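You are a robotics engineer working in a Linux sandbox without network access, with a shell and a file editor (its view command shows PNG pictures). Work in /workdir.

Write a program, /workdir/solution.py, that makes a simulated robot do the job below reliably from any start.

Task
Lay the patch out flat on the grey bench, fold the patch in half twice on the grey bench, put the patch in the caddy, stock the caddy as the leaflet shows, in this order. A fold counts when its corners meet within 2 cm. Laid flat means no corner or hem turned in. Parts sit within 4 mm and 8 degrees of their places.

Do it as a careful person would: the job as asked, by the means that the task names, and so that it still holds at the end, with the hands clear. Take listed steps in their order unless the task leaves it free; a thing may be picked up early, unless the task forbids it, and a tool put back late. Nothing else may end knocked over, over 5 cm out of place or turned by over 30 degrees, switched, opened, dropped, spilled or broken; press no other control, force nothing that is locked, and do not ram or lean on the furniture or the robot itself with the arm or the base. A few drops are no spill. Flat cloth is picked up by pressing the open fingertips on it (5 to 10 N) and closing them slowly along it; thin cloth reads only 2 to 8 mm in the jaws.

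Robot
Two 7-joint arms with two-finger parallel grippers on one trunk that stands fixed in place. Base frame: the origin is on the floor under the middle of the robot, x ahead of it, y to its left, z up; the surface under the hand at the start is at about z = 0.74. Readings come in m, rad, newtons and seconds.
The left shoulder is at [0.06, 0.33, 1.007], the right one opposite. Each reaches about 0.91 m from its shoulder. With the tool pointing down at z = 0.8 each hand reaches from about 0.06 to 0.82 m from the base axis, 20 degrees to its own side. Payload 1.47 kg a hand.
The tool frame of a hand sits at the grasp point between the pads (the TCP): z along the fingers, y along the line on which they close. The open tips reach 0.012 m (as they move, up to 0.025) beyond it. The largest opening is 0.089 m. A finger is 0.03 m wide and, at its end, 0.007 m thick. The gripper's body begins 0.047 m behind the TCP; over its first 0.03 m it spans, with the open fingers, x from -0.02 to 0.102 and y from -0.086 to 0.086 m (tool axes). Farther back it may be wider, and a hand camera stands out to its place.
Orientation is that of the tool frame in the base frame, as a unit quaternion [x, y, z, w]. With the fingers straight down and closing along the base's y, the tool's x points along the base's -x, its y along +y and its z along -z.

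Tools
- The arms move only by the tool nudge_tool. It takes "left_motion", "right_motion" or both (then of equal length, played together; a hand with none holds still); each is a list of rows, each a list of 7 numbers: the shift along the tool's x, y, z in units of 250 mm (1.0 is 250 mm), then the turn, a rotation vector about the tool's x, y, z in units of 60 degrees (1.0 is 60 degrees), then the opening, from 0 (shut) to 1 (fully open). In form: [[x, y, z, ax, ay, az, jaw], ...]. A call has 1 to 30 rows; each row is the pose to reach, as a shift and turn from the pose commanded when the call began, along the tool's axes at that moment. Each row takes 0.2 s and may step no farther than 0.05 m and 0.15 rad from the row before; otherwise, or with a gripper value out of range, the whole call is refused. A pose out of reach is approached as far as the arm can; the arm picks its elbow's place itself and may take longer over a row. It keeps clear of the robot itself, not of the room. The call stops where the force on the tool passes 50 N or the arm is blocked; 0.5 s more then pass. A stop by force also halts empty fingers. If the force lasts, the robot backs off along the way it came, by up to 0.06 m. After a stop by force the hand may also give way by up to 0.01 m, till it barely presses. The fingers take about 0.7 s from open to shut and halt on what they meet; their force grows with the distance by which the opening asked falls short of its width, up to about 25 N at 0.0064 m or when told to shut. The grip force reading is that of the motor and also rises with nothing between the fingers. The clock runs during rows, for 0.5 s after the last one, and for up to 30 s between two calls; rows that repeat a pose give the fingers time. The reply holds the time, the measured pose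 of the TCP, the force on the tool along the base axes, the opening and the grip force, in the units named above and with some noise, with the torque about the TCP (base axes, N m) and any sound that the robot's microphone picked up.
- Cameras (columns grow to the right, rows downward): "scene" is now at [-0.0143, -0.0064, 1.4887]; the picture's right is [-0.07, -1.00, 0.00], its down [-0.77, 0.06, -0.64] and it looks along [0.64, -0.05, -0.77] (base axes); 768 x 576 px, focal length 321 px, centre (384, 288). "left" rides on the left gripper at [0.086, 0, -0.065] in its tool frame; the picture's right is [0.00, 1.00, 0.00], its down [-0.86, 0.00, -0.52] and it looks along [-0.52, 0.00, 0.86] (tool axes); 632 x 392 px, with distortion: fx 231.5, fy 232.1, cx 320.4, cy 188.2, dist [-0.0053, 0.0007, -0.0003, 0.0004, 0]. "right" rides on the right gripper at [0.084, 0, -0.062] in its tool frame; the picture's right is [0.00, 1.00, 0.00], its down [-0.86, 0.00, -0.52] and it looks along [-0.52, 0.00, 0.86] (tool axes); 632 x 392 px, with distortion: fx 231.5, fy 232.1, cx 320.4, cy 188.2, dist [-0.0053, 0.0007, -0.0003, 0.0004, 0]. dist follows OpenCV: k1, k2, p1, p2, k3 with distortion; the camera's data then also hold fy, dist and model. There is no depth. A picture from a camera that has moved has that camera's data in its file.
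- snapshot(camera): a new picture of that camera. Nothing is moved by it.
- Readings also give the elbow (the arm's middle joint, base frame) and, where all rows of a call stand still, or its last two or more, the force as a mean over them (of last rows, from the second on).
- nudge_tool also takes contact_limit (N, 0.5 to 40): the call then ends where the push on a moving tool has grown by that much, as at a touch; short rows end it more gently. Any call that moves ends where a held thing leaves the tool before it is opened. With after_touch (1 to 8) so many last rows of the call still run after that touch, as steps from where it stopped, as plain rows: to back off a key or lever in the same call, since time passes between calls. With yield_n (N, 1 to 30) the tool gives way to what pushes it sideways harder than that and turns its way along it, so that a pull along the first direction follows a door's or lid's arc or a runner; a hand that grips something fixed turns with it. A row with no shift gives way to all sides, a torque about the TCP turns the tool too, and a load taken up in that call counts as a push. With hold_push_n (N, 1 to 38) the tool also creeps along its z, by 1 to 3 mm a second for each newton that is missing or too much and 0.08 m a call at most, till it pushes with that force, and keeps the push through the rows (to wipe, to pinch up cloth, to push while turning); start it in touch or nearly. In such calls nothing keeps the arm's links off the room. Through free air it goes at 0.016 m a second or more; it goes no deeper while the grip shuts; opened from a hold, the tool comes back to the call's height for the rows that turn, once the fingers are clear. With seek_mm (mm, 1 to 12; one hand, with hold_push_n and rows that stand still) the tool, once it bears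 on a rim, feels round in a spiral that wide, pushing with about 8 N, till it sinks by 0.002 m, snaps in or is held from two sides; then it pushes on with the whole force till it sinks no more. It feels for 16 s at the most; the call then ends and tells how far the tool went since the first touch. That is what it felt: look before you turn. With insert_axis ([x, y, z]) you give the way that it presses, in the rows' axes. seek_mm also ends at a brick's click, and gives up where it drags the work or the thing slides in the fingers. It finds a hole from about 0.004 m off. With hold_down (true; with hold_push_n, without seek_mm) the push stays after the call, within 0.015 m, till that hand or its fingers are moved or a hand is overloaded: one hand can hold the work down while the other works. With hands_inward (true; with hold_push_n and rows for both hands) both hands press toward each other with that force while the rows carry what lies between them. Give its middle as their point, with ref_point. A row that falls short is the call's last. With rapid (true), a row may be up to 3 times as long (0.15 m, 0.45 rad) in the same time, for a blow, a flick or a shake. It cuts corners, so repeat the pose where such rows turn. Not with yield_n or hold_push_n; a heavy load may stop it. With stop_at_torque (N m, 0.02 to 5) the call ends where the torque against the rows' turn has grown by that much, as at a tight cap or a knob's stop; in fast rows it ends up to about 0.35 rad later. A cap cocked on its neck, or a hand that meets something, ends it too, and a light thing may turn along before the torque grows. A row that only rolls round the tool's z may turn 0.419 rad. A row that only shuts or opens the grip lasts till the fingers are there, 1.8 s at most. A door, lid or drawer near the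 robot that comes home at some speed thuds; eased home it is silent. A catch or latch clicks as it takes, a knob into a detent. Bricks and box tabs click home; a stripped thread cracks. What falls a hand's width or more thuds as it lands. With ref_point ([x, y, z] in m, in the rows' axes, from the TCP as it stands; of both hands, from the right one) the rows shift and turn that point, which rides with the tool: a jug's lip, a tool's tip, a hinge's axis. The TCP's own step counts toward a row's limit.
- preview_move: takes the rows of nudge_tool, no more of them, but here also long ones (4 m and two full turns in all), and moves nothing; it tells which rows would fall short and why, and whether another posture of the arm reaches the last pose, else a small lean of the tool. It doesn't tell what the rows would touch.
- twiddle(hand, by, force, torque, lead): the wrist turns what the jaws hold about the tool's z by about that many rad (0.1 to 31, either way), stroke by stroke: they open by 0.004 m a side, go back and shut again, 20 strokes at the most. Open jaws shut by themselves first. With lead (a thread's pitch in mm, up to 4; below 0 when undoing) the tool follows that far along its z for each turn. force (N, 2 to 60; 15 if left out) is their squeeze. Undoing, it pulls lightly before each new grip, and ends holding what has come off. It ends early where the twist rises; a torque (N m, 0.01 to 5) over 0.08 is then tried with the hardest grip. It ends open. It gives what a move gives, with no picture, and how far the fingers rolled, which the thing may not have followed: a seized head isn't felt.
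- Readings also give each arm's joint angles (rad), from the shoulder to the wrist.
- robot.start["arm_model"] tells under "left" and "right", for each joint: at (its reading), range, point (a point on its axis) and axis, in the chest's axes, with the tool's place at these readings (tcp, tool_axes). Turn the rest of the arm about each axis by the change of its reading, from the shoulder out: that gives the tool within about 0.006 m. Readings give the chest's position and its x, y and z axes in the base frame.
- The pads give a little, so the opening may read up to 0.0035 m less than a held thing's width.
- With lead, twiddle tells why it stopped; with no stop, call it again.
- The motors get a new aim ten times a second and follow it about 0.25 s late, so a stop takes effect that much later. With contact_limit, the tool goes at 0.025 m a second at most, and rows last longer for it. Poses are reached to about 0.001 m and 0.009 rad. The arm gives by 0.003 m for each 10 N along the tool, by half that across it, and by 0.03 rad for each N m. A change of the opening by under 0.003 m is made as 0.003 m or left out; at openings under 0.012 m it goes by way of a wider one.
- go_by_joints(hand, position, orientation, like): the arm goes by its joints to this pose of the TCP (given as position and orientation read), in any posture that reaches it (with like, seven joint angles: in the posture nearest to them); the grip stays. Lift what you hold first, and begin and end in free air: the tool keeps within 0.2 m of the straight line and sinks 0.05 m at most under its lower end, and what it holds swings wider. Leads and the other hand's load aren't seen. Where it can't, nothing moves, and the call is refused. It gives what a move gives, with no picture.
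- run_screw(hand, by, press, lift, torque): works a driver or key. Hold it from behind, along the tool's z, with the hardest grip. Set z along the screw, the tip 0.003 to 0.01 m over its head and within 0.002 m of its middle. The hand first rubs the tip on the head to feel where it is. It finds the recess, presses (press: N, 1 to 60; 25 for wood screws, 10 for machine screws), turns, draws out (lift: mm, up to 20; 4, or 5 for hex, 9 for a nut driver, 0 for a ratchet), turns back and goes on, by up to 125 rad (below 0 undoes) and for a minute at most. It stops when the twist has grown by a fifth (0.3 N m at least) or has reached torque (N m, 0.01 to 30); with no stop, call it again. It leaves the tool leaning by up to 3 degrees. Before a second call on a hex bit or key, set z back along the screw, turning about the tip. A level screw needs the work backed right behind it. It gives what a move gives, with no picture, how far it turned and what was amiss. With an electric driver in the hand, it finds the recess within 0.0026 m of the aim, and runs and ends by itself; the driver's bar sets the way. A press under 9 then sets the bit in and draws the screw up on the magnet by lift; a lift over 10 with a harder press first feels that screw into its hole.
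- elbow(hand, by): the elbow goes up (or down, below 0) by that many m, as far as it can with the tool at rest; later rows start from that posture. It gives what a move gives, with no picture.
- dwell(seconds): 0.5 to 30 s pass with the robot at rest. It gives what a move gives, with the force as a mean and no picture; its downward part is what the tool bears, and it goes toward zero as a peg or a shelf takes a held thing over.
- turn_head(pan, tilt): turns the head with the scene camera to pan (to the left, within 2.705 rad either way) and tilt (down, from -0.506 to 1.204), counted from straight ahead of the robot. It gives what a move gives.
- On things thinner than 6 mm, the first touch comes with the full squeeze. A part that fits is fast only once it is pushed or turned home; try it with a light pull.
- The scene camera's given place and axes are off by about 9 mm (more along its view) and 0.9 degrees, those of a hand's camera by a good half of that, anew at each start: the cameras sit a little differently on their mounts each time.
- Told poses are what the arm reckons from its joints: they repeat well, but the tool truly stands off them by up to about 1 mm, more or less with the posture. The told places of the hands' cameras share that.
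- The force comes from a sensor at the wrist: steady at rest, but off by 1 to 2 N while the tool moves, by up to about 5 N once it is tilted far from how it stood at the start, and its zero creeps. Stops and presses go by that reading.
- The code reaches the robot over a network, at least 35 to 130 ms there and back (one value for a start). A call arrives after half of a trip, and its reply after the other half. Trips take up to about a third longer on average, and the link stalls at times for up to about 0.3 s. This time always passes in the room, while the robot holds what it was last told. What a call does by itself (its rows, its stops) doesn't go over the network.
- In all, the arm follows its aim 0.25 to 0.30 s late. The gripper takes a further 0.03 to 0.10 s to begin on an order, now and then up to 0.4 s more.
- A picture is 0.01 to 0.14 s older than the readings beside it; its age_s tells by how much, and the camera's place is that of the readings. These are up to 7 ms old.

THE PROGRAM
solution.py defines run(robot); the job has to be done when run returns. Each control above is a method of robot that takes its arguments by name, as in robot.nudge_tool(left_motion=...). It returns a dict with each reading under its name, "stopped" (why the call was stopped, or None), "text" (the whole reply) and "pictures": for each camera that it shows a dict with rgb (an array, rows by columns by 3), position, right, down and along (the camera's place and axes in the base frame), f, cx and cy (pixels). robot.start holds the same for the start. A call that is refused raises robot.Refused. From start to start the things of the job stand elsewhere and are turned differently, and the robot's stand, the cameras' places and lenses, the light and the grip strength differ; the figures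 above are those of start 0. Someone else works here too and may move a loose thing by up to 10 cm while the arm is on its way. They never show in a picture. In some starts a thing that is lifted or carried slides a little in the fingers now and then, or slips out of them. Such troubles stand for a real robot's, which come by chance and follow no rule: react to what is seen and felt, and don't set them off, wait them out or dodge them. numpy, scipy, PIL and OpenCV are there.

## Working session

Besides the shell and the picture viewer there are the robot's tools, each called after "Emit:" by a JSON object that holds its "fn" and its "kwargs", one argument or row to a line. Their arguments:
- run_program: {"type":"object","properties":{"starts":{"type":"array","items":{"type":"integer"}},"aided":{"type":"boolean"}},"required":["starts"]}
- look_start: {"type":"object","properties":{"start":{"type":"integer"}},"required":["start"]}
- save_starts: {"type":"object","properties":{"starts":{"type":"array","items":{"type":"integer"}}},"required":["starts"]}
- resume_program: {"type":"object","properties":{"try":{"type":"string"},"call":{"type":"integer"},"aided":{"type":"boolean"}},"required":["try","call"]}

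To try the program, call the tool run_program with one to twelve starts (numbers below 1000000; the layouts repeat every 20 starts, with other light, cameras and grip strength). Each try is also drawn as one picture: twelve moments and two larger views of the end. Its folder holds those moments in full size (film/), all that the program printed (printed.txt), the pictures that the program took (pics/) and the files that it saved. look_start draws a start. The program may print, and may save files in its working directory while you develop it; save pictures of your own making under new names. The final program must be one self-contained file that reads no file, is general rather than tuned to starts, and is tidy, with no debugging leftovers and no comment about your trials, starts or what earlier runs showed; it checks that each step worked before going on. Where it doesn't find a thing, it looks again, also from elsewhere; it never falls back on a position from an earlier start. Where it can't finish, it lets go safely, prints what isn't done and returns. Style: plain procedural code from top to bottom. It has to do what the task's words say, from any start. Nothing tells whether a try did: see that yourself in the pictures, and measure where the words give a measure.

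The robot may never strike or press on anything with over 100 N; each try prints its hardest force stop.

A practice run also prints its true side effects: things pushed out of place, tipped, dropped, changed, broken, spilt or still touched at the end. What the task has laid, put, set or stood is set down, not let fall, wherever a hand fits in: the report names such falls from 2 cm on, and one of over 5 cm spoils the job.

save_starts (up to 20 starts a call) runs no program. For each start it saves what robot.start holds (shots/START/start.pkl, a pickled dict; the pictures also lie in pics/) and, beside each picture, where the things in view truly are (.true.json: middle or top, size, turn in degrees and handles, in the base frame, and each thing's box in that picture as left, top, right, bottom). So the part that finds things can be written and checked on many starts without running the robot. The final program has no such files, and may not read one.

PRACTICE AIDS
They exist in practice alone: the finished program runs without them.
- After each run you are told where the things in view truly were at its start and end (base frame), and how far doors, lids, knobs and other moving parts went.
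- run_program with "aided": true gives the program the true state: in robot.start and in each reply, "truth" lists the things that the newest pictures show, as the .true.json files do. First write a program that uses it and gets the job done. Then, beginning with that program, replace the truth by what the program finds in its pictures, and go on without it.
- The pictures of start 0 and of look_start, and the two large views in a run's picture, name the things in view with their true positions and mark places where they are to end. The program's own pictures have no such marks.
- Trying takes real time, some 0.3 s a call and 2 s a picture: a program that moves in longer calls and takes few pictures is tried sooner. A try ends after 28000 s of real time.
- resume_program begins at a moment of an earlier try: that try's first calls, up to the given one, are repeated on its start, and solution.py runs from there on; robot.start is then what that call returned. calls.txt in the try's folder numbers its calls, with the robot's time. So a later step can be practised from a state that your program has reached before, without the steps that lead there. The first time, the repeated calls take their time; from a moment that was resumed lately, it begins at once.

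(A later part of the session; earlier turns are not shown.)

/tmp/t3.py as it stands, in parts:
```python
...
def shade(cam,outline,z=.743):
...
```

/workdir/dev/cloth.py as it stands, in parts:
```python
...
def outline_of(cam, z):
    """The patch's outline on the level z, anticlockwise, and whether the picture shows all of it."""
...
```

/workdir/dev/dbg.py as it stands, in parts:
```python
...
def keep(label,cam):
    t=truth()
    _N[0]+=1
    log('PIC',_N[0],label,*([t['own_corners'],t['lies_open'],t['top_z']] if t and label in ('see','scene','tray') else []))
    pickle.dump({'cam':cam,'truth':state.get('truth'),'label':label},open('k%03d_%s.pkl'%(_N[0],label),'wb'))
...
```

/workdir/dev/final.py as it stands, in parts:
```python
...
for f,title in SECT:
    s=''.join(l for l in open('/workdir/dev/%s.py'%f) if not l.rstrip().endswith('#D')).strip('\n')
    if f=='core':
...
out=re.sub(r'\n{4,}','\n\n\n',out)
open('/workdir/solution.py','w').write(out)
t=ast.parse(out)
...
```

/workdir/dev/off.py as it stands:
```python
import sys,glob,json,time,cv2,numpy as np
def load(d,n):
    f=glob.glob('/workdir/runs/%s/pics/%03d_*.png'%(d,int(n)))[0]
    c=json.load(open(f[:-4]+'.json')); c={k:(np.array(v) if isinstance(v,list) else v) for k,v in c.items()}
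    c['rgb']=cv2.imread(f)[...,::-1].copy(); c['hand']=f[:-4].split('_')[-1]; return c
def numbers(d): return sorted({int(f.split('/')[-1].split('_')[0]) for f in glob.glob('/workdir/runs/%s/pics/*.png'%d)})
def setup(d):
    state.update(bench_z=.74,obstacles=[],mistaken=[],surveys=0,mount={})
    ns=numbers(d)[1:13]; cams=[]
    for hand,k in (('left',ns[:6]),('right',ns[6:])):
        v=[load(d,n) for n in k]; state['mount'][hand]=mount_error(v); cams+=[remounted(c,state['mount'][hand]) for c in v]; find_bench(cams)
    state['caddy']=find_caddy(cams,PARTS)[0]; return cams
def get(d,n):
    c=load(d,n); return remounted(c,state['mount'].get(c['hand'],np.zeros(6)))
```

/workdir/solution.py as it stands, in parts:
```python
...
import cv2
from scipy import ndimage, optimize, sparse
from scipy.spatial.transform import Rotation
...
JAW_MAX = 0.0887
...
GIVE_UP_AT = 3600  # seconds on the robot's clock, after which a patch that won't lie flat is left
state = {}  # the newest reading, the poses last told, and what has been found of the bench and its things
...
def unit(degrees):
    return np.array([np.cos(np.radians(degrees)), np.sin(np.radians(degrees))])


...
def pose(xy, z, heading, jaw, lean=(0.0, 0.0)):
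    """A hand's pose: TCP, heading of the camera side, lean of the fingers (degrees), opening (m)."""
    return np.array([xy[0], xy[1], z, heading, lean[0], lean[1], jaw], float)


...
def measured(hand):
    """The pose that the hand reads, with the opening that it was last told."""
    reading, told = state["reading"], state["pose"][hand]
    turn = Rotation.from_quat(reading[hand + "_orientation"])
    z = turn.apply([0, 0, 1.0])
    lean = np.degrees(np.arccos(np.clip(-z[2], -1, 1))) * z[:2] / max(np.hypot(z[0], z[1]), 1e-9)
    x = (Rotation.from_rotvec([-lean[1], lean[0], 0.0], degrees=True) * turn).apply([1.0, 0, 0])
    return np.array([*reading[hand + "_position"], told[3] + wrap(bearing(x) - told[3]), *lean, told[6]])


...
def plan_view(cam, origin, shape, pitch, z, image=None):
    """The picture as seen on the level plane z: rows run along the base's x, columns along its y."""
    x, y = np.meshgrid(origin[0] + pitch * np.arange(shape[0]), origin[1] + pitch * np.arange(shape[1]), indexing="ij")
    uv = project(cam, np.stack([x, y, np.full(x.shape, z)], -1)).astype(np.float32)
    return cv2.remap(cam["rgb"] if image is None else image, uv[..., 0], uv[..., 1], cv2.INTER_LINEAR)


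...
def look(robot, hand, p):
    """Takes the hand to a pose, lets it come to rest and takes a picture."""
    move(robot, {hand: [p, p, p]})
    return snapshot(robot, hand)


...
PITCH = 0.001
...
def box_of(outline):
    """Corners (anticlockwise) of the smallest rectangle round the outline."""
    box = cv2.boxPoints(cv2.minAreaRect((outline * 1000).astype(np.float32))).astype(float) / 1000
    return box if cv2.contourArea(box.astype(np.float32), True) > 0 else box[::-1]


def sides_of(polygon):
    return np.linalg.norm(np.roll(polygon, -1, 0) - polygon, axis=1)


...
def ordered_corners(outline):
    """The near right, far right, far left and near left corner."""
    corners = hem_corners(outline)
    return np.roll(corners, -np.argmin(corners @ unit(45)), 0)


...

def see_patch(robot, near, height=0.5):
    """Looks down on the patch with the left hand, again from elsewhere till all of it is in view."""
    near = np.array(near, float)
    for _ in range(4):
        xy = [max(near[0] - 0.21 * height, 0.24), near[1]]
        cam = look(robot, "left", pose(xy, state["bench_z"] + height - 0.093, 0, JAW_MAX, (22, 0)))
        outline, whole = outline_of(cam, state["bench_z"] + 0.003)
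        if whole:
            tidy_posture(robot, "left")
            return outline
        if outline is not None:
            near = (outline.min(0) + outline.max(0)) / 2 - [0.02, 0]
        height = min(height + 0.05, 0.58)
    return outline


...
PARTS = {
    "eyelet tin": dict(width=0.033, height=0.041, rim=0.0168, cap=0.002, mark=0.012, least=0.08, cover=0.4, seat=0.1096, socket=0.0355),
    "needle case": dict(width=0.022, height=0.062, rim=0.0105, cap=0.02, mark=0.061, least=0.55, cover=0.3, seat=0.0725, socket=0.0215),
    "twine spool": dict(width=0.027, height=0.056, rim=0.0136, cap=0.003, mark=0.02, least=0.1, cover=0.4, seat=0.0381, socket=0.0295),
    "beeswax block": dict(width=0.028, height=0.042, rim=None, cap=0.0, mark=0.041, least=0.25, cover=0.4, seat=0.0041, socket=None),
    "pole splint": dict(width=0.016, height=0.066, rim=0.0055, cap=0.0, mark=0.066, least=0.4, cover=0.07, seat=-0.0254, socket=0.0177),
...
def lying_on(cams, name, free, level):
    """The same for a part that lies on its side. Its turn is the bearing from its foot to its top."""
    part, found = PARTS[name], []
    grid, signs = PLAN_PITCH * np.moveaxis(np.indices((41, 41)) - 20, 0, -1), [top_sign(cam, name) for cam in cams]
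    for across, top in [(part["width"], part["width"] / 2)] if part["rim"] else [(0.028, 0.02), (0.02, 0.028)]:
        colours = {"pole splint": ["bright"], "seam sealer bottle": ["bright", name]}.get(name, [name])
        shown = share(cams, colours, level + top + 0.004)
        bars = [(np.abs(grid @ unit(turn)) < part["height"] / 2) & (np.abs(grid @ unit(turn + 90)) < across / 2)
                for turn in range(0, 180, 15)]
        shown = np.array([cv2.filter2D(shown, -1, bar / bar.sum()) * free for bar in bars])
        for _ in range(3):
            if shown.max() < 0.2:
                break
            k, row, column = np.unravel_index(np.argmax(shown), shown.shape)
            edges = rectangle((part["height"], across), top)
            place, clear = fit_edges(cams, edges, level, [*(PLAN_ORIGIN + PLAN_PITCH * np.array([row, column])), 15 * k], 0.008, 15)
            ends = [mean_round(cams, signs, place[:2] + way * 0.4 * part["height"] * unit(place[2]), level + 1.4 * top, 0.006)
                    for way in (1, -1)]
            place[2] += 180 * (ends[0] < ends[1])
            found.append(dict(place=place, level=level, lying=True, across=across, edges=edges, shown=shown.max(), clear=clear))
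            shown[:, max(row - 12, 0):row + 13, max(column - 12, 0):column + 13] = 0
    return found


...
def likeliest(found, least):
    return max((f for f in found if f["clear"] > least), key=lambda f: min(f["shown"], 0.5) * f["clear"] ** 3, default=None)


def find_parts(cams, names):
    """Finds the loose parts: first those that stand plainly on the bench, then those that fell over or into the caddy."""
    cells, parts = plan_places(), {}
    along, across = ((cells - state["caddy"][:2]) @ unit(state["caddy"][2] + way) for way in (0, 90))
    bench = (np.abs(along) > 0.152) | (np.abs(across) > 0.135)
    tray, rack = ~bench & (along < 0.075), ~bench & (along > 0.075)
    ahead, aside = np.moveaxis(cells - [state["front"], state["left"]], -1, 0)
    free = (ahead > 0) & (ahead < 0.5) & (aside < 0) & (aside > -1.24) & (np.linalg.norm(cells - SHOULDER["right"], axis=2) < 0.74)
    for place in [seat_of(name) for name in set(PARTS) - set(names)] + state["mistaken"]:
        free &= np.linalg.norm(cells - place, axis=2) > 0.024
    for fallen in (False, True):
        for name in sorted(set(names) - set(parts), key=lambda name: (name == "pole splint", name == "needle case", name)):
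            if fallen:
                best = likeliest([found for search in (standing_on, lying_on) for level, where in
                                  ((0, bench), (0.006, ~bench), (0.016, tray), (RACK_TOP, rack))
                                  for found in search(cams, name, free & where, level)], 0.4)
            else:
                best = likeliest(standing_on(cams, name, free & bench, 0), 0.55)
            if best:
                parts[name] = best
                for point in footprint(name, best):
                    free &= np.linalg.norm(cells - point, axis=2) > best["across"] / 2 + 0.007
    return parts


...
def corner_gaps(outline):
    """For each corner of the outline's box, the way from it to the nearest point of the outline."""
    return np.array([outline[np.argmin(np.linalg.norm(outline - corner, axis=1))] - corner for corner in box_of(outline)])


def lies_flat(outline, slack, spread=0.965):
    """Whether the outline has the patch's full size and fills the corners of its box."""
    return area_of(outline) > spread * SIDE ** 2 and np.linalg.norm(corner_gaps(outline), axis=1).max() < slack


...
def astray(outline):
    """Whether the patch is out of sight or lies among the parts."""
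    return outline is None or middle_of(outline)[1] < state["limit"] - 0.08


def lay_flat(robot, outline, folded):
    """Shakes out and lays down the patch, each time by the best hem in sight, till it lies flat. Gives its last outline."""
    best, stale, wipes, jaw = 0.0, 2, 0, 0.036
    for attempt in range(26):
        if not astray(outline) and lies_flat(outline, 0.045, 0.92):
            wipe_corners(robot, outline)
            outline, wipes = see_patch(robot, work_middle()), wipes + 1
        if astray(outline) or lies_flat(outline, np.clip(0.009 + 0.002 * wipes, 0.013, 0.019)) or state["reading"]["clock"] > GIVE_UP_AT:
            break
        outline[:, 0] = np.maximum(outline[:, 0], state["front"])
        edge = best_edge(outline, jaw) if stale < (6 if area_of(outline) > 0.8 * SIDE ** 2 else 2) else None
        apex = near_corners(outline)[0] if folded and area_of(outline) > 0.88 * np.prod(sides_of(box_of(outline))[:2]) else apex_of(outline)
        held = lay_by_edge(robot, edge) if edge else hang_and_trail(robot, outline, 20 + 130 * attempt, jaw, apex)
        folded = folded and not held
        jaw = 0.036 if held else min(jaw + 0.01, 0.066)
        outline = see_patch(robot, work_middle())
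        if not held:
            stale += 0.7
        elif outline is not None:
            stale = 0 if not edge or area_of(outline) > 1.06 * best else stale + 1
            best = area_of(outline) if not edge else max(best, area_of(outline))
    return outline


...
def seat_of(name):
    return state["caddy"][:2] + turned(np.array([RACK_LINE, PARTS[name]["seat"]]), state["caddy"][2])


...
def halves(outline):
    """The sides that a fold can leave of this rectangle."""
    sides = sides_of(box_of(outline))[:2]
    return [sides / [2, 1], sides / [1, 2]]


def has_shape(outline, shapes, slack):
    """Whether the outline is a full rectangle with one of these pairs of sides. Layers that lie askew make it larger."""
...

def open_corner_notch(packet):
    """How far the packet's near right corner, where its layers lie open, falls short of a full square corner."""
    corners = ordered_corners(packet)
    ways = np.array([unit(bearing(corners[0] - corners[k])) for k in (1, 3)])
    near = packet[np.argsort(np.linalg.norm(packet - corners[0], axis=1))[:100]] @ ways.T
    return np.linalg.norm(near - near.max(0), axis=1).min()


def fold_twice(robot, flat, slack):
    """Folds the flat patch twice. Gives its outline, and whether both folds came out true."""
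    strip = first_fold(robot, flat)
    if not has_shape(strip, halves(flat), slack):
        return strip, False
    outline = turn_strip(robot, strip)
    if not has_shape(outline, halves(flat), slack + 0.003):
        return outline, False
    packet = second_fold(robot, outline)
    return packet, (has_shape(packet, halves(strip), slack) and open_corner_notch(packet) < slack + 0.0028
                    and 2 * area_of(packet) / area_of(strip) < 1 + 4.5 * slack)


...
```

```bash
cd /workdir; cat > /tmp/t4.py <<'E'
__name__='x'
exec(open('/tmp/t3.py').read()); exec(open('/workdir/dev/off.py').read())
S=pickle.load(open('/tmp/foldset.pkl','rb'))
def sh(f):
    c=pickle.load(open(f,'rb'))['cam']; return shade(c,outline_of(c,.743)[0])
for s in sorted(S,key=lambda s:-s['err']):
    if s['err']>40 or s['kind']!='fold2': continue
    a=sh(s['file']); b=sh(s['strip']); c=sh(s['flat'])
    print('%-12s e%2d/%2d packet %.2f %.2f | strip %.2f %.2f flat %.2f'%(s['name'],s['err'],s['err2'],*a[0],b[0,0],b[3,0],c[:,0].min()))
for n in (174,208,229,238,264,303):
    c=load('055_start233',n); z=.755 if n==303 else .743; print(n,shade(c,outline_of(c,z)[0],z)[:,0].round(2))
E
python3 /tmp/t4.py
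```

```text
053:196:027  e31/31 packet -0.11 0.04 | strip -0.07 -0.07 flat -0.06
052:179:036  e31/29 packet -0.33 0.07 | strip -0.04 -0.04 flat -0.08
053:181:026  e27/17 packet -0.24 0.01 | strip -0.05 -0.17 flat -0.14
054:204:026  e26/26 packet -0.22 0.03 | strip -0.03 -0.11 flat -0.11
054:209:024  e25/25 packet -0.04 0.06 | strip -0.06 -0.02 flat -0.08
052:179:076  e22/19 packet -0.05 0.05 | strip -0.08 -0.12 flat -0.11
046:6:030    e21/17 packet -0.14 0.08 | strip -0.06 -0.01 flat -0.13
052:170:027  e20/18 packet -0.15 0.03 | strip -0.06 -0.03 flat -0.11
052:172:046  e17/17 packet -0.04 0.04 | strip -0.08 -0.07 flat -0.08
052:172:026  e17/17 packet -0.10 0.05 | strip -0.04 -0.04 flat -0.09
053:181:039  e17/17 packet -0.08 0.01 | strip -0.06 -0.04 flat -0.04
046:19:030   e17/17 packet -0.23 0.05 | strip -0.06 -0.05 flat -0.07
046:2:024    e17/16 packet -0.04 0.07 | strip -0.07 -0.06 flat -0.08
052:175:025  e16/16 packet -0.12 0.05 | strip -0.02 -0.12 flat -0.15
052:163:032  e16/14 packet -0.01 0.07 | strip -0.07 -0.06 flat -0.08
046:3:035    e14/14 packet -0.07 0.07 | strip -0.32 -0.04 flat -0.36
053:185:043  e14/ 6 packet -0.11 0.05 | strip -0.12 -0.19 flat -0.22
053:194:040  e13/ 7 packet -0.04 0.07 | strip -0.03 -0.03 flat -0.06
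052:171:025  e13/12 packet -0.13 0.07 | strip -0.03 -0.05 flat -0.08
046:1:029    e13/13 packet -0.10 0.06 | strip -0.03 -0.06 flat -0.06
046:14:034   e13/13 packet -0.10 0.03 | strip -0.06 -0.07 flat -0.08
053:189:033  e13/12 packet -0.18 0.07 | strip -0.15 -0.08 flat -0.12
052:173:026  e13/11 packet -0.10 0.03 | strip -0.05 -0.07 flat -0.09
054:219:032  e12/ 6 packet -0.07 0.03 | strip -0.10 -0.06 flat -0.13
053:182:027  e12/ 3 packet -0.11 0.06 | strip -0.06 -0.05 flat -0.12
052:168:025  e11/10 packet -0.11 0.03 | strip -0.06 -0.06 flat -0.08
052:169:025  e11/ 7 packet -0.06 0.05 | strip -0.15 -0.05 flat -0.23
052:177:025  e10/ 9 packet -0.18 0.04 | strip -0.07 -0.04 flat -0.12
053:186:029  e10/ 7 packet -0.04 0.02 | strip -0.12 -0.05 flat -0.03
054:215:067  e10/ 9 packet -0.12 0.05 | strip -0.04 -0.12 flat -0.09
046:5:024    e 9/ 9 packet -0.06 0.05 | strip -0.02 -0.03 flat -0.04
054:215:025  e 9/ 7 packet -0.05 0.07 | strip -0.05 -0.02 flat -0.11
054:205:025  e 9/ 7 packet -0.07 0.04 | strip -0.03 -0.03 flat -0.09
053:196:043  e 9/ 6 packet -0.07 0.04 | strip -0.09 -0.07 flat -0.08
054:206:024  e 9/ 5 packet -0.03 0.04 | strip -0.06 -0.01 flat -0.05
054:210:028  e 9/ 4 packet -0.04 0.05 | strip -0.05 -0.01 flat -0.09
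054:201:034  e 8/ 6 packet -0.05 0.03 | strip -0.04 -0.10 flat -0.13
052:167:024  e 8/ 7 packet -0.04 0.03 | strip -0.07 -0.03 flat -0.06
046:4:024    e 8/ 6 packet -0.04 0.03 | strip -0.03 -0.04 flat -0.06
053:191:030  e 8/ 7 packet -0.09 0.04 | strip -0.19 -0.03 flat -0.21
053:184:026  e 8/ 8 packet -0.04 0.03 | strip -0.04 -0.07 flat -0.09
046:16:026   e 7/ 7 packet -0.03 0.04 | strip -0.06 -0.02 flat -0.06
053:198:033  e 7/ 4 packet -0.02 0.05 | strip -0.13 -0.08 flat -0.09
054:202:031  e 7/ 1 packet -0.03 0.06 | strip -0.08 -0.07 flat -0.11
052:178:027  e 6/ 6 packet -0.05 0.03 | strip -0.08 -0.03 flat -0.08
046:0:023    e 6/ 6 packet -0.02 0.06 | strip -0.03 -0.03 flat -0.09
053:184:042  e 6/ 4 packet -0.03 0.04 | strip -0.03 -0.05 flat -0.10
054:216:025  e 6/ 4 packet -0.04 0.10 | strip -0.04 -0.02 flat -0.05
054:200:028  e 5/ 5 packet -0.08 0.06 | strip -0.04 -0.03 flat -0.06
053:185:026  e 5/ 4 packet -0.02 0.06 | strip -0.06 -0.03 flat -0.05
053:194:026  e 5/ 3 packet -0.04 0.04 | strip -0.06 -0.04 flat -0.06
053:187:026  e 5/ 3 packet -0.05 0.08 | strip -0.05 -0.04 flat -0.07
174 [-0.02 -0.04 -0.07 -0.21]
208 [-0.05 -0.04 -0.04 -0.3 ]
229 [-0.03 -0.02 -0.04 -0.3 ]
238 [-0.24 -0.04 -0.03 -0.04]
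264 [-0.29 -0.04 -0.09 -0.04]
303 [-0.23 -0.03 -0.02 -0.02]
```

```bash
cd /workdir; python3 - <<'E'
def sub(f,a,b):
    f='dev/%s.py'%f
    s=open(f).read(); assert s.count(a)==1,(f,a,s.count(a)); open(f,'w').write(s.replace(a,b))
sub('cloth','''def see_patch(robot''','''def corner_shades(outline):
    """How much darker than the cloth round it each corner is in the newest view, as it is where it stands up or is crumpled."""
    origin, cam = outline.min(0) - 0.01, state["view"]
    shape = tuple(((np.ptp(outline, axis=0) + 0.02) / PITCH).astype(int))
    light = plan_view(cam, origin, shape, PITCH, state["bench_z"] + 0.003, np.log(cam["rgb"].sum(2, dtype=np.float32) + 10))
    cloth = cv2.fillPoly(np.zeros(shape, np.uint8), [np.round((outline - origin) / PITCH).astype(np.int32)[:, ::-1]], 1)
    inner = ndimage.distance_transform_edt(cloth) > 4
    light = ndimage.gaussian_filter(light * inner, 2.5)[inner] / ndimage.gaussian_filter(1.0 * inner, 2.5)[inner]
    cells = origin + PITCH * np.argwhere(inner)
    near = [light[np.argsort(np.linalg.norm(cells - corner, axis=1))[:3200]] for corner in ordered_corners(outline)]
    return np.array([np.median(values) - values[:650].min() for values in near])


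def see_patch(robot''')
sub('cloth','''        cam = look(robot, "left", pose(xy, state["bench_z"] + height - 0.093, 0, JAW_MAX, (22, 0)))
        outline, whole = outline_of(cam, state["bench_z"] + 0.003)
        if whole:
            keep('see', cam)  #D
''','''        state["view"] = look(robot, "left", pose(xy, state["bench_z"] + height - 0.093, 0, JAW_MAX, (22, 0)))
        outline, whole = outline_of(state["view"], state["bench_z"] + 0.003)
        if whole:
            keep('see', state["view"])  #D
''')
sub('hands','''        if astray(outline) or lies_flat(outline, np.clip(0.009 + 0.002 * wipes, 0.013, 0.019)) or state["reading"]["clock"] > GIVE_UP_AT:
            break
''','''        if astray(outline) or state["reading"]["clock"] > GIVE_UP_AT:
            break
        if lies_flat(outline, np.clip(0.009 + 0.002 * wipes, 0.013, 0.019)) and corner_shades(outline).max() < 0.22 + 0.02 * wipes:
            break
''')
sub('main','''def open_corner_notch(packet):
    """How far the packet's near right corner, where its layers lie open, falls short of a full square corner."""
''','''def corners_meet(packet, slack):
    """Whether the packet's near right corner, where its layers lie open, is a full square corner and lies smooth."""
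''')
sub('main','''    return np.linalg.norm(near - near.max(0), axis=1).min()
''','''    return np.linalg.norm(near - near.max(0), axis=1).min() < slack + 0.0028 and corner_shades(packet)[0] < 37 * slack
''')
sub('main','''    return packet, (has_shape(packet, halves(strip), slack) and open_corner_notch(packet) < slack + 0.0028
''','''    return packet, (has_shape(packet, halves(strip), slack) and corners_meet(packet, slack)
''')
sub('survey','''            if fallen:
                best = likeliest([found for search in (standing_on, lying_on) for level, where in
                                  ((0, bench), ''','''            if fallen:
                best = likeliest([found for search in (standing_on, lying_on) for level, where in
                                  ((0, bench & ~by_leaflet), ''')
sub('survey','''    for place in [seat_of(name) for name in set(PARTS) - set(names)]''','''    by_leaflet = np.isfinite(spatial.KDTree(state["leaflet"]).query(cells, distance_upper_bound=0.035)[0])
    for place in [seat_of(name) for name in set(PARTS) - set(names)]''')
sub('survey','''        for _ in range(3):
            if shown.max() < 0.2:''','''        for _ in range(5):
            if shown.max() < 0.2:''')
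sub('core','optimize, sparse','optimize, sparse, spatial')
E
python3 dev/final.py
cat > /tmp/t.py <<'E'
exec(open('/workdir/solution.py').read()); exec(open('/workdir/dev/off.py').read())
import pickle
st,cams,c0=pickle.load(open('/tmp/s233.pkl','rb')); state.update(st); d='055_start233'; N=numbers(d); P=list(PARTS)
for first,k in ((363,2),(411,2),(478,2),(558,4),(602,4),(642,4),(686,4)):
    cams=[get(d,n) for n in N[N.index(first):N.index(first)+12]]; t=time.time()
    print(first,{n[:6]:(f['place'].round(3).tolist(),f['lying'],round(float(f['clear']),2)) for n,f in find_parts(cams,P[k:]).items()},round(time.time()-t,1))
state['leaflet']=np.zeros((0,2)); print(list(find_parts(cams,P[5:])))
S=pickle.load(open('/tmp/foldset.pkl','rb'))
def sh(c): state['view']=c; return corner_shades(outline_of(c,.743)[0])
for s in sorted(S,key=lambda s:-s['err']):
    if s['err']<40 and s['kind']=='fold2': print('e%d %.2f/%.2f'%(s['err'],sh(pickle.load(open(s['file'],'rb'))['cam'])[0],sh(pickle.load(open(s['flat'],'rb'))['cam']).max()),end=' | ')
print([sh(get(d,n)).round(2) for n in (208,264)])
E
python3 /tmp/t.py
```

```text
dups set()
unused set()
unused local settle_posture {None}
1562 lines; longest 140 []
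363 {'beeswa': ([0.521, 0.0, -30.34], False, 0.69), 'patch ': ([0.272, -0.009, 0.0], False, 0.77), 'seam s': ([0.474, 0.09, 0.0], False, 0.71), 'pole s': ([0.409, -0.094, 0.0], False, 0.81), 'twine ': ([0.439, -0.11, 97.061], True, 0.6)} 5.6
411 {'beeswa': ([0.521, 0.0, -30.34], False, 0.68), 'patch ': ([0.272, -0.009, 0.0], False, 0.78), 'seam s': ([0.474, 0.09, 0.0], False, 0.7), 'twine ': ([0.453, -0.109, 276.285], True, 0.55), 'pole s': ([0.417, -0.095, 0.405], True, 0.51)} 10.7
478 {'beeswa': ([0.521, 0.0, -30.34], False, 0.69), 'patch ': ([0.272, -0.009, 0.0], False, 0.78), 'seam s': ([0.474, 0.089, 0.0], False, 0.71), 'twine ': ([0.39, 0.208, 0.0], False, 0.8), 'pole s': ([0.397, -0.092, 10.53], True, 0.54)} 7.2
558 {'patch ': ([0.272, -0.009, 0.0], False, 0.77), 'seam s': ([0.474, 0.09, 0.0], False, 0.71), 'pole s': ([0.397, -0.092, 192.814], True, 0.54)} 6.8
602 {'patch ': ([0.272, -0.009, 0.0], False, 0.77), 'seam s': ([0.474, 0.09, 0.0], False, 0.71), 'pole s': ([0.397, -0.092, 13.909], True, 0.53)} 6.6
642 {'patch ': ([0.273, -0.009, 0.0], False, 0.78), 'seam s': ([0.474, 0.09, 0.0], False, 0.71), 'pole s': ([0.398, -0.093, 8.921], True, 0.52)} 6.7
686 {'patch ': ([0.272, -0.009, 0.0], False, 0.78), 'seam s': ([0.474, 0.09, 0.0], False, 0.72), 'pole s': ([0.397, -0.092, 190.811], True, 0.55)} 6.5
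['patch tape roll', 'seam sealer bottle']
e31 0.12/0.06 | e31 0.34/0.07 | e27 0.23/0.14 | e26 0.22/0.11 | e25 0.04/0.08 | e22 0.05/0.11 | e21 0.14/0.13 | e20 0.18/0.07 | e17 0.04/0.08 | e17 0.10/0.08 | e17 0.08/0.04 | e17 0.23/0.07 | e17 0.04/0.08 | e16 0.12/0.15 | e16 0.00/0.07 | e14 0.06/0.36 | e14 0.10/0.22 | e13 0.04/0.06 | e13 0.13/0.08 | e13 0.09/0.05 | e13 0.10/0.08 | e13 0.18/0.12 | e13 0.10/0.08 | e12 0.07/0.13 | e12 0.11/0.12 | e11 0.11/0.07 | e11 0.06/0.23 | e10 0.18/0.12 | e10 0.04/0.03 | e10 0.12/0.09 | e9 0.05/0.04 | e9 0.05/0.11 | e9 0.07/0.09 | e9 0.07/0.08 | e9 0.03/0.05 | e9 0.04/0.09 | e8 0.05/0.13 | e8 0.03/0.06 | e8 0.04/0.05 | e8 0.04/0.21 | e8 0.04/0.08 | e7 0.03/0.05 | e7 0.02/0.08 | e7 0.02/0.11 | e6 0.05/0.08 | e6 0.02/0.08 | e6 0.03/0.10 | e6 0.03/0.05 | e5 0.08/0.06 | e5 0.02/0.05 | e5 0.03/0.06 | e5 0.04/0.07 | [array([0.05, 0.05, 0.04, 0.3 ]), array([0.29, 0.04, 0.09, 0.04])]
```

```bash
cd /workdir; cat > dev/seq2.py <<'E'
exec(open('/workdir/solution.py').read()); exec(open('/workdir/dev/off.py').read())
state['bench_z']=.74
ims=[]
for d in sys.argv[1:]:
  for n in numbers(d)[13:]:
    f=glob.glob('/workdir/runs/%s/pics/%03d_*.json'%(d,n))[0]; c=json.load(open(f))
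    if 'left' in f.split('/')[-1] and c['position'][2]>1.2 and c['along'][2]<-.95:
        c=load(d,n); o=outline_of(c,.743)[0]
        if o is None: continue
        k=(o.min(0)+o.max(0))/2; state['view']=c
        im=plan_view(c,k-.22,(190,190),.44/190,.743)[::-1,::-1,::-1].copy(); im=np.clip(im*1.5,0,255).astype(np.uint8)
        cv2.putText(im,'%s:%d'%(d[-3:],n),(3,14),0,.45,(0,0,255),1); cv2.putText(im,'%d x %d g%d s%.2f'%(*(1000*sides_of(box_of(o))[:2]),1000*np.linalg.norm(corner_gaps(o),axis=1).max(),corner_shades(o).max()),(3,186),0,.42,(0,0,255),1); ims.append(im)
while len(ims)%10: ims.append(ims[0]*0)
cv2.imwrite('/tmp/b.png',np.vstack([np.hstack(ims[i:i+10]) for i in range(0,len(ims),10)]))
E
python3 dev/seq2.py 055_start229 055_start228 055_start232
```

```text
(no output)
```

View /tmp/b.png

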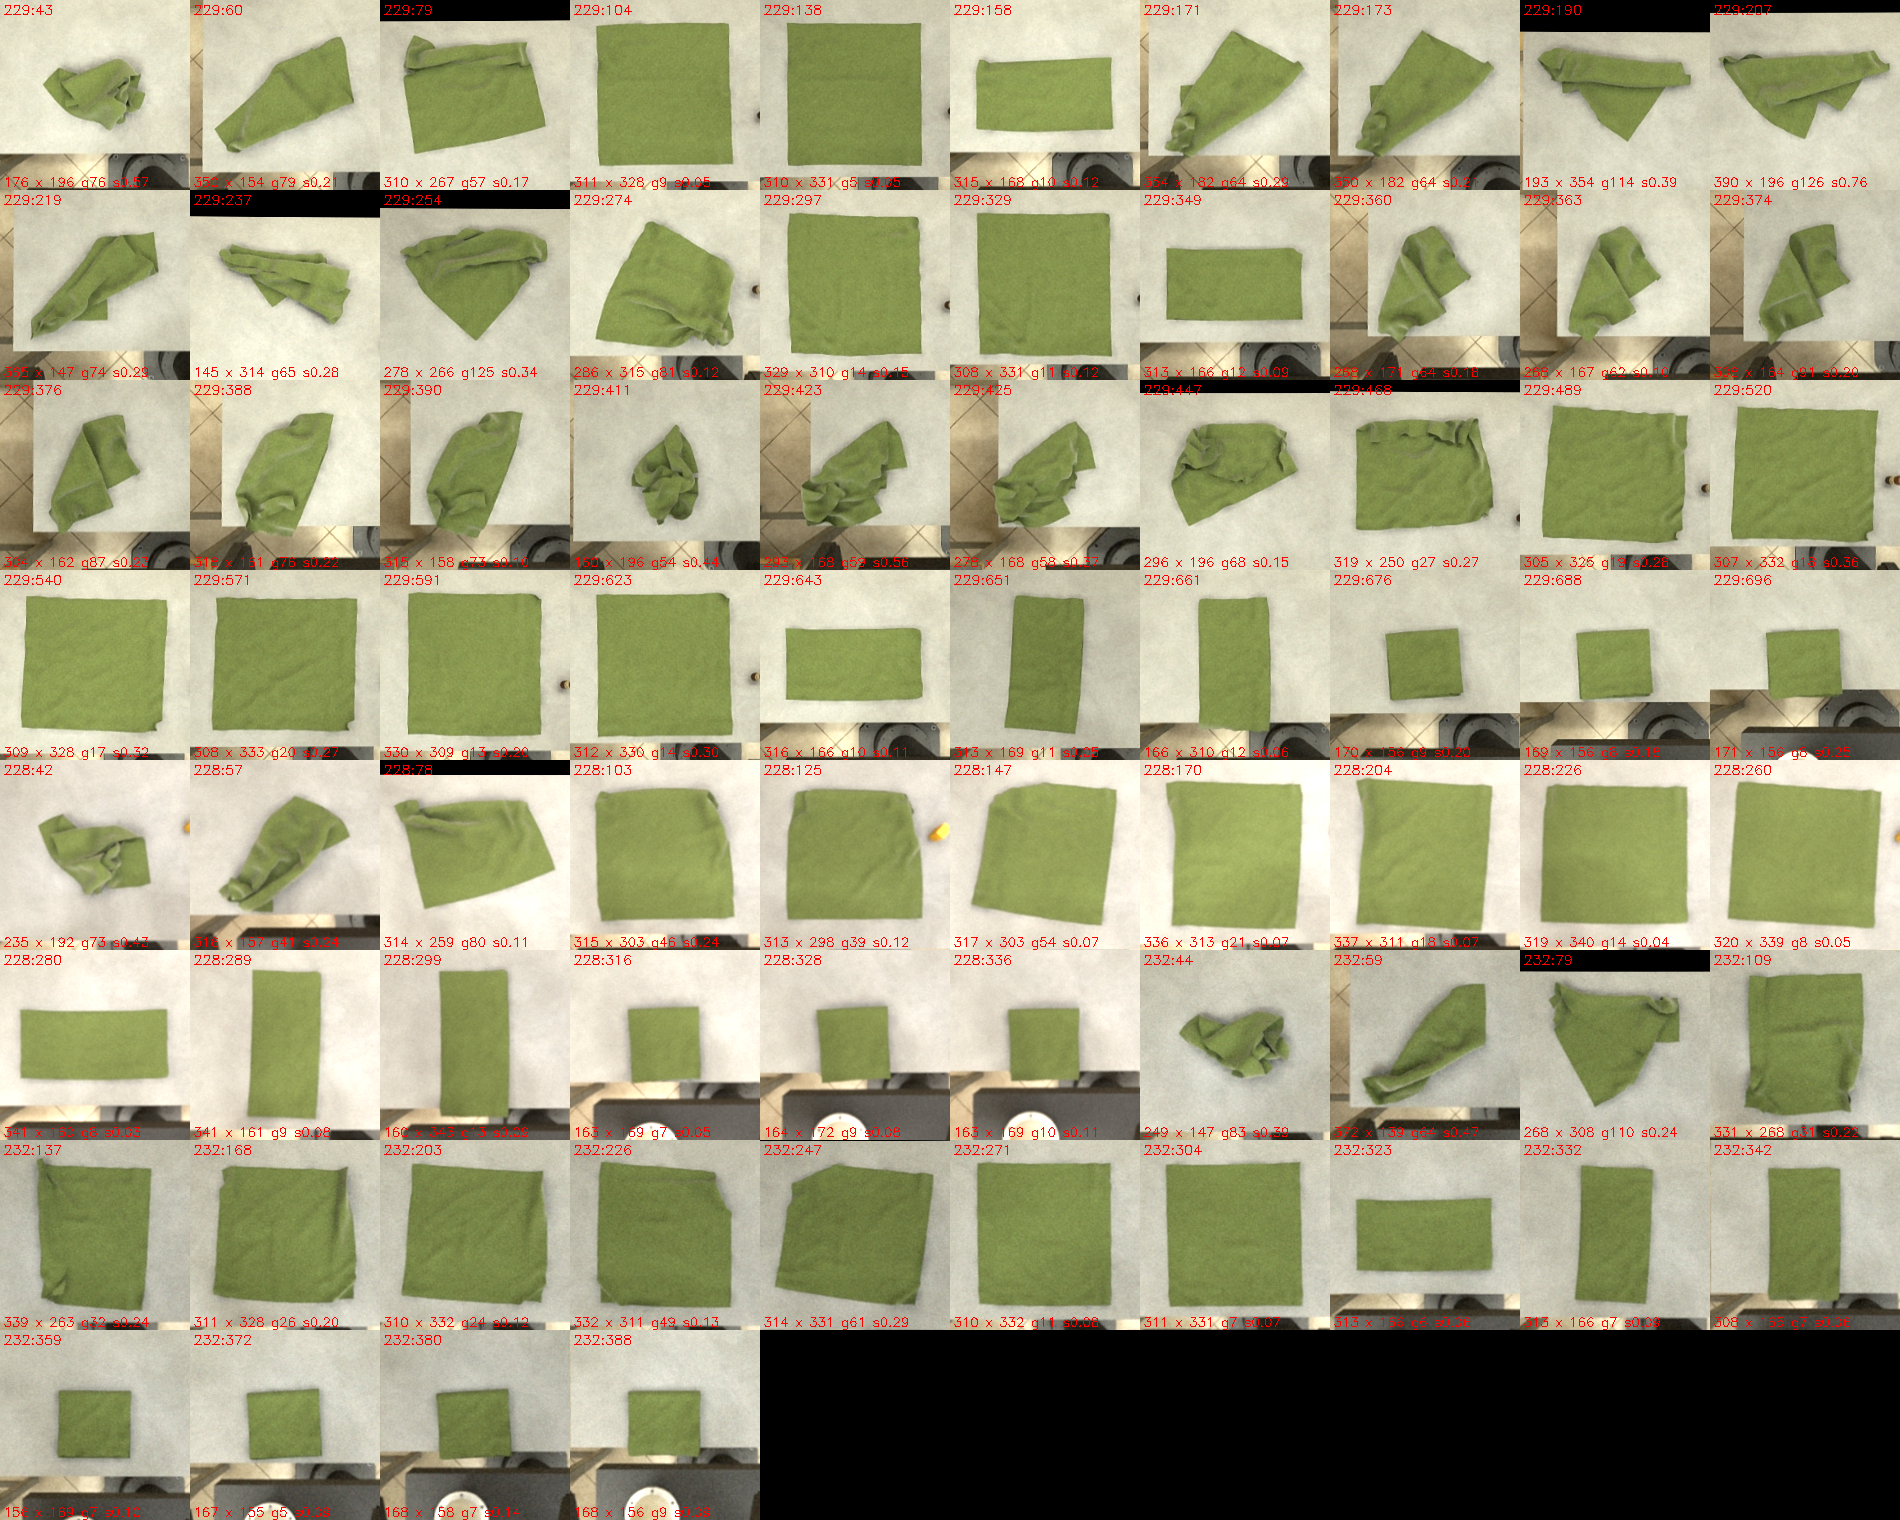

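```bash
cd /workdir; cat > /tmp/t.py <<'E'
exec(open('/workdir/solution.py').read()); exec(open('/workdir/dev/off.py').read())
import pickle
state['bench_z']=.74
S=pickle.load(open('/tmp/foldset.pkl','rb'))
L=lambda f: outline_of(pickle.load(open(f,'rb'))['cam'],.743)[0]
def row(name,err,o,fl):
    dev=lambda s: min((np.sort(s)-np.sort(p) for p in halves(fl)),key=lambda d:np.abs(d).max())
    b=box_of(o); k=np.argmin(b@unit(45)); g=np.roll(np.linalg.norm(corner_gaps(o),axis=1),-k)
    h=sides_of(ordered_corners(o)); 
    print('%-12s e%2d %s boxdev %s hemdev %s near %s far %s'%(name,err,'ok ' if has_shape(o,halves(fl),.0055) else 'REJ',np.round(1000*dev(sides_of(b)[:2])),np.round(1000*np.r_[dev(h[:2]),dev(h[2:])]),np.round(1000*g[[0,3]]),np.round(1000*g[1:3])))
for s in sorted(S,key=lambda s:-s['err']):
    if s['err']<60 and s['kind']=='fold1':
        o,fl=L(s['file']),L(s['flat'])
        if s['err']>9 or not has_shape(o,halves(fl),.0055): row(s['name'],s['err'],o,fl)
print(sum(s['kind']=='fold1' for s in S))
for a,b in ((158,138),(349,329),(643,623)): row('229',0,*[outline_of(load('055_start229',n),.743)[0] for n in (a,b)])
E
python3 /tmp/t.py
```

```text
053:182:033  e35 REJ boxdev [14.  9.] hemdev [10. -5. -7.  8.] near [15. 15.] far [7. 6.]
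054:202:019  e31 REJ boxdev [13.  9.] hemdev [ 4. -3. -4. 10.] near [15. 16.] far [7. 8.]
046:13:023   e30 REJ boxdev [10.  7.] hemdev [ 2. -6. -6.  8.] near [19. 17.] far [5. 8.]
053:196:019  e30 REJ boxdev [9. 8.] hemdev [ 10.  -4. -10.  10.] near [14. 13.] far [8. 6.]
046:14:019   e29 REJ boxdev [5. 9.] hemdev [-1. -5. -1.  9.] near [ 5. 10.] far [ 6. 11.]
053:186:021  e26 REJ boxdev [8. 4.] hemdev [ 1. -3. -4.  3.] near [ 9. 13.] far [4. 5.]
046:3:030    e22 ok  boxdev [1. 4.] hemdev [-5. -2. -2.  0.] near [8. 7.] far [1. 4.]
053:185:035  e21 ok  boxdev [4. 5.] hemdev [ 0.  1. -2. -1.] near [7. 9.] far [4. 4.]
053:181:018  e19 ok  boxdev [ 2. -0.] hemdev [-2. -3. -3. -2.] near [5. 9.] far [5. 3.]
052:179:069  e15 ok  boxdev [0. 4.] hemdev [-1. -3. -3.  0.] near [7. 6.] far [2. 4.]
054:209:018  e15 ok  boxdev [0. 2.] hemdev [  2.   0. -13.  -0.] near [8. 7.] far [3. 6.]
053:189:025  e14 REJ boxdev [2. 5.] hemdev [-1. -4. -5.  5.] near [11.  6.] far [7. 3.]
053:196:035  e13 REJ boxdev [1. 7.] hemdev [-3. -7. -2.  4.] near [13.  6.] far [17.  3.]
052:179:051  e12 REJ boxdev [-0.  9.] hemdev [-6.  3. -2.  4.] near [5. 6.] far [4. 2.]
053:181:031  e12 ok  boxdev [0. 3.] hemdev [  1.  -1. -13.  -3.] near [7. 6.] far [3. 6.]
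054:219:026  e11 ok  boxdev [1. 3.] hemdev [-5. -3. -2.  1.] near [7. 6.] far [4. 3.]
053:191:022  e11 ok  boxdev [1. 4.] hemdev [-1. -3. -2. -1.] near [10. 10.] far [2. 2.]
054:202:025  e10 ok  boxdev [1. 4.] hemdev [-3. -2. -2.  3.] near [6. 7.] far [4. 3.]
052:172:040  e 9 ok  boxdev [3. 1.] hemdev [-3. -5. -3. -0.] near [7. 6.] far [5. 5.]
054:215:061  e 9 ok  boxdev [-0.  3.] hemdev [-6. -1. -2.  0.] near [6. 6.] far [3. 3.]
054:214:018  e 4 REJ boxdev [1. 5.] hemdev [-2.  2. -4. -1.] near [8. 5.] far [13.  4.]
62
229          e 0 REJ boxdev [3. 4.] hemdev [ 1. -0. -9.  1.] near [ 4. 11.] far [4. 9.]
229          e 0 REJ boxdev [1. 6.] hemdev [-3.  1. -3.  2.] near [6. 5.] far [13.  4.]
229          e 0 ok  boxdev [1. 5.] hemdev [-0. -3. -2.  0.] near [10.  6.] far [9. 3.]
```

```bash
cd /workdir; python3 dev/final.py; cp solution.py dev/final_056.py; diff dev/final_055.py solution.py
```

```text
dups set()
unused set()
unused local settle_posture {None}
1562 lines; longest 140 []
8c8
< from scipy import ndimage, optimize, sparse
---
> from scipy import ndimage, optimize, sparse, spatial
380a381,393
> def corner_shades(outline):
>     """How much darker than the cloth round it each corner is in the newest view, as it is where it stands up or is crumpled."""
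>     origin, cam = outline.min(0) - 0.01, state["view"]
>     shape = tuple(((np.ptp(outline, axis=0) + 0.02) / PITCH).astype(int))
>     light = plan_view(cam, origin, shape, PITCH, state["bench_z"] + 0.003, np.log(cam["rgb"].sum(2, dtype=np.float32) + 10))
>     cloth = cv2.fillPoly(np.zeros(shape, np.uint8), [np.round((outline - origin) / PITCH).astype(np.int32)[:, ::-1]], 1)
>     inner = ndimage.distance_transform_edt(cloth) > 4
>     light = ndimage.gaussian_filter(light * inner, 2.5)[inner] / ndimage.gaussian_filter(1.0 * inner, 2.5)[inner]
>     cells = origin + PITCH * np.argwhere(inner)
>     near = [light[np.argsort(np.linalg.norm(cells - corner, axis=1))[:3200]] for corner in ordered_corners(outline)]
>     return np.array([np.median(values) - values[:650].min() for values in near])
> 
> 
386,387c399,400
<         cam = look(robot, "left", pose(xy, state["bench_z"] + height - 0.093, 0, JAW_MAX, (22, 0)))
<         outline, whole = outline_of(cam, state["bench_z"] + 0.003)
---
>         state["view"] = look(robot, "left", pose(xy, state["bench_z"] + height - 0.093, 0, JAW_MAX, (22, 0)))
>         outline, whole = outline_of(state["view"], state["bench_z"] + 0.003)
536c549
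<         for _ in range(3):
---
>         for _ in range(5):
568a582
>     by_leaflet = np.isfinite(spatial.KDTree(state["leaflet"]).query(cells, distance_upper_bound=0.035)[0])
575c589
<                                   ((0, bench), (0.006, ~bench), (0.016, tray), (RACK_TOP, rack))
---
>                                   ((0, bench & ~by_leaflet), (0.006, ~bench), (0.016, tray), (RACK_TOP, rack))
992c1006,1008
<         if astray(outline) or lies_flat(outline, np.clip(0.009 + 0.002 * wipes, 0.013, 0.019)) or state["reading"]["clock"] > GIVE_UP_AT:
---
>         if astray(outline) or state["reading"]["clock"] > GIVE_UP_AT:
>             break
>         if lies_flat(outline, np.clip(0.009 + 0.002 * wipes, 0.013, 0.019)) and corner_shades(outline).max() < 0.22 + 0.02 * wipes:
1456,1457c1472,1473
< def open_corner_notch(packet):
<     """How far the packet's near right corner, where its layers lie open, falls short of a full square corner."""
---
> def corners_meet(packet, slack):
>     """Whether the packet's near right corner, where its layers lie open, is a full square corner and lies smooth."""
1461c1477
<     return np.linalg.norm(near - near.max(0), axis=1).min()
---
>     return np.linalg.norm(near - near.max(0), axis=1).min() < slack + 0.0028 and corner_shades(packet)[0] < 37 * slack
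1473c1489
<     return packet, (has_shape(packet, halves(strip), slack) and open_corner_notch(packet) < slack + 0.0028
---
>     return packet, (has_shape(packet, halves(strip), slack) and corners_meet(packet, slack)
```

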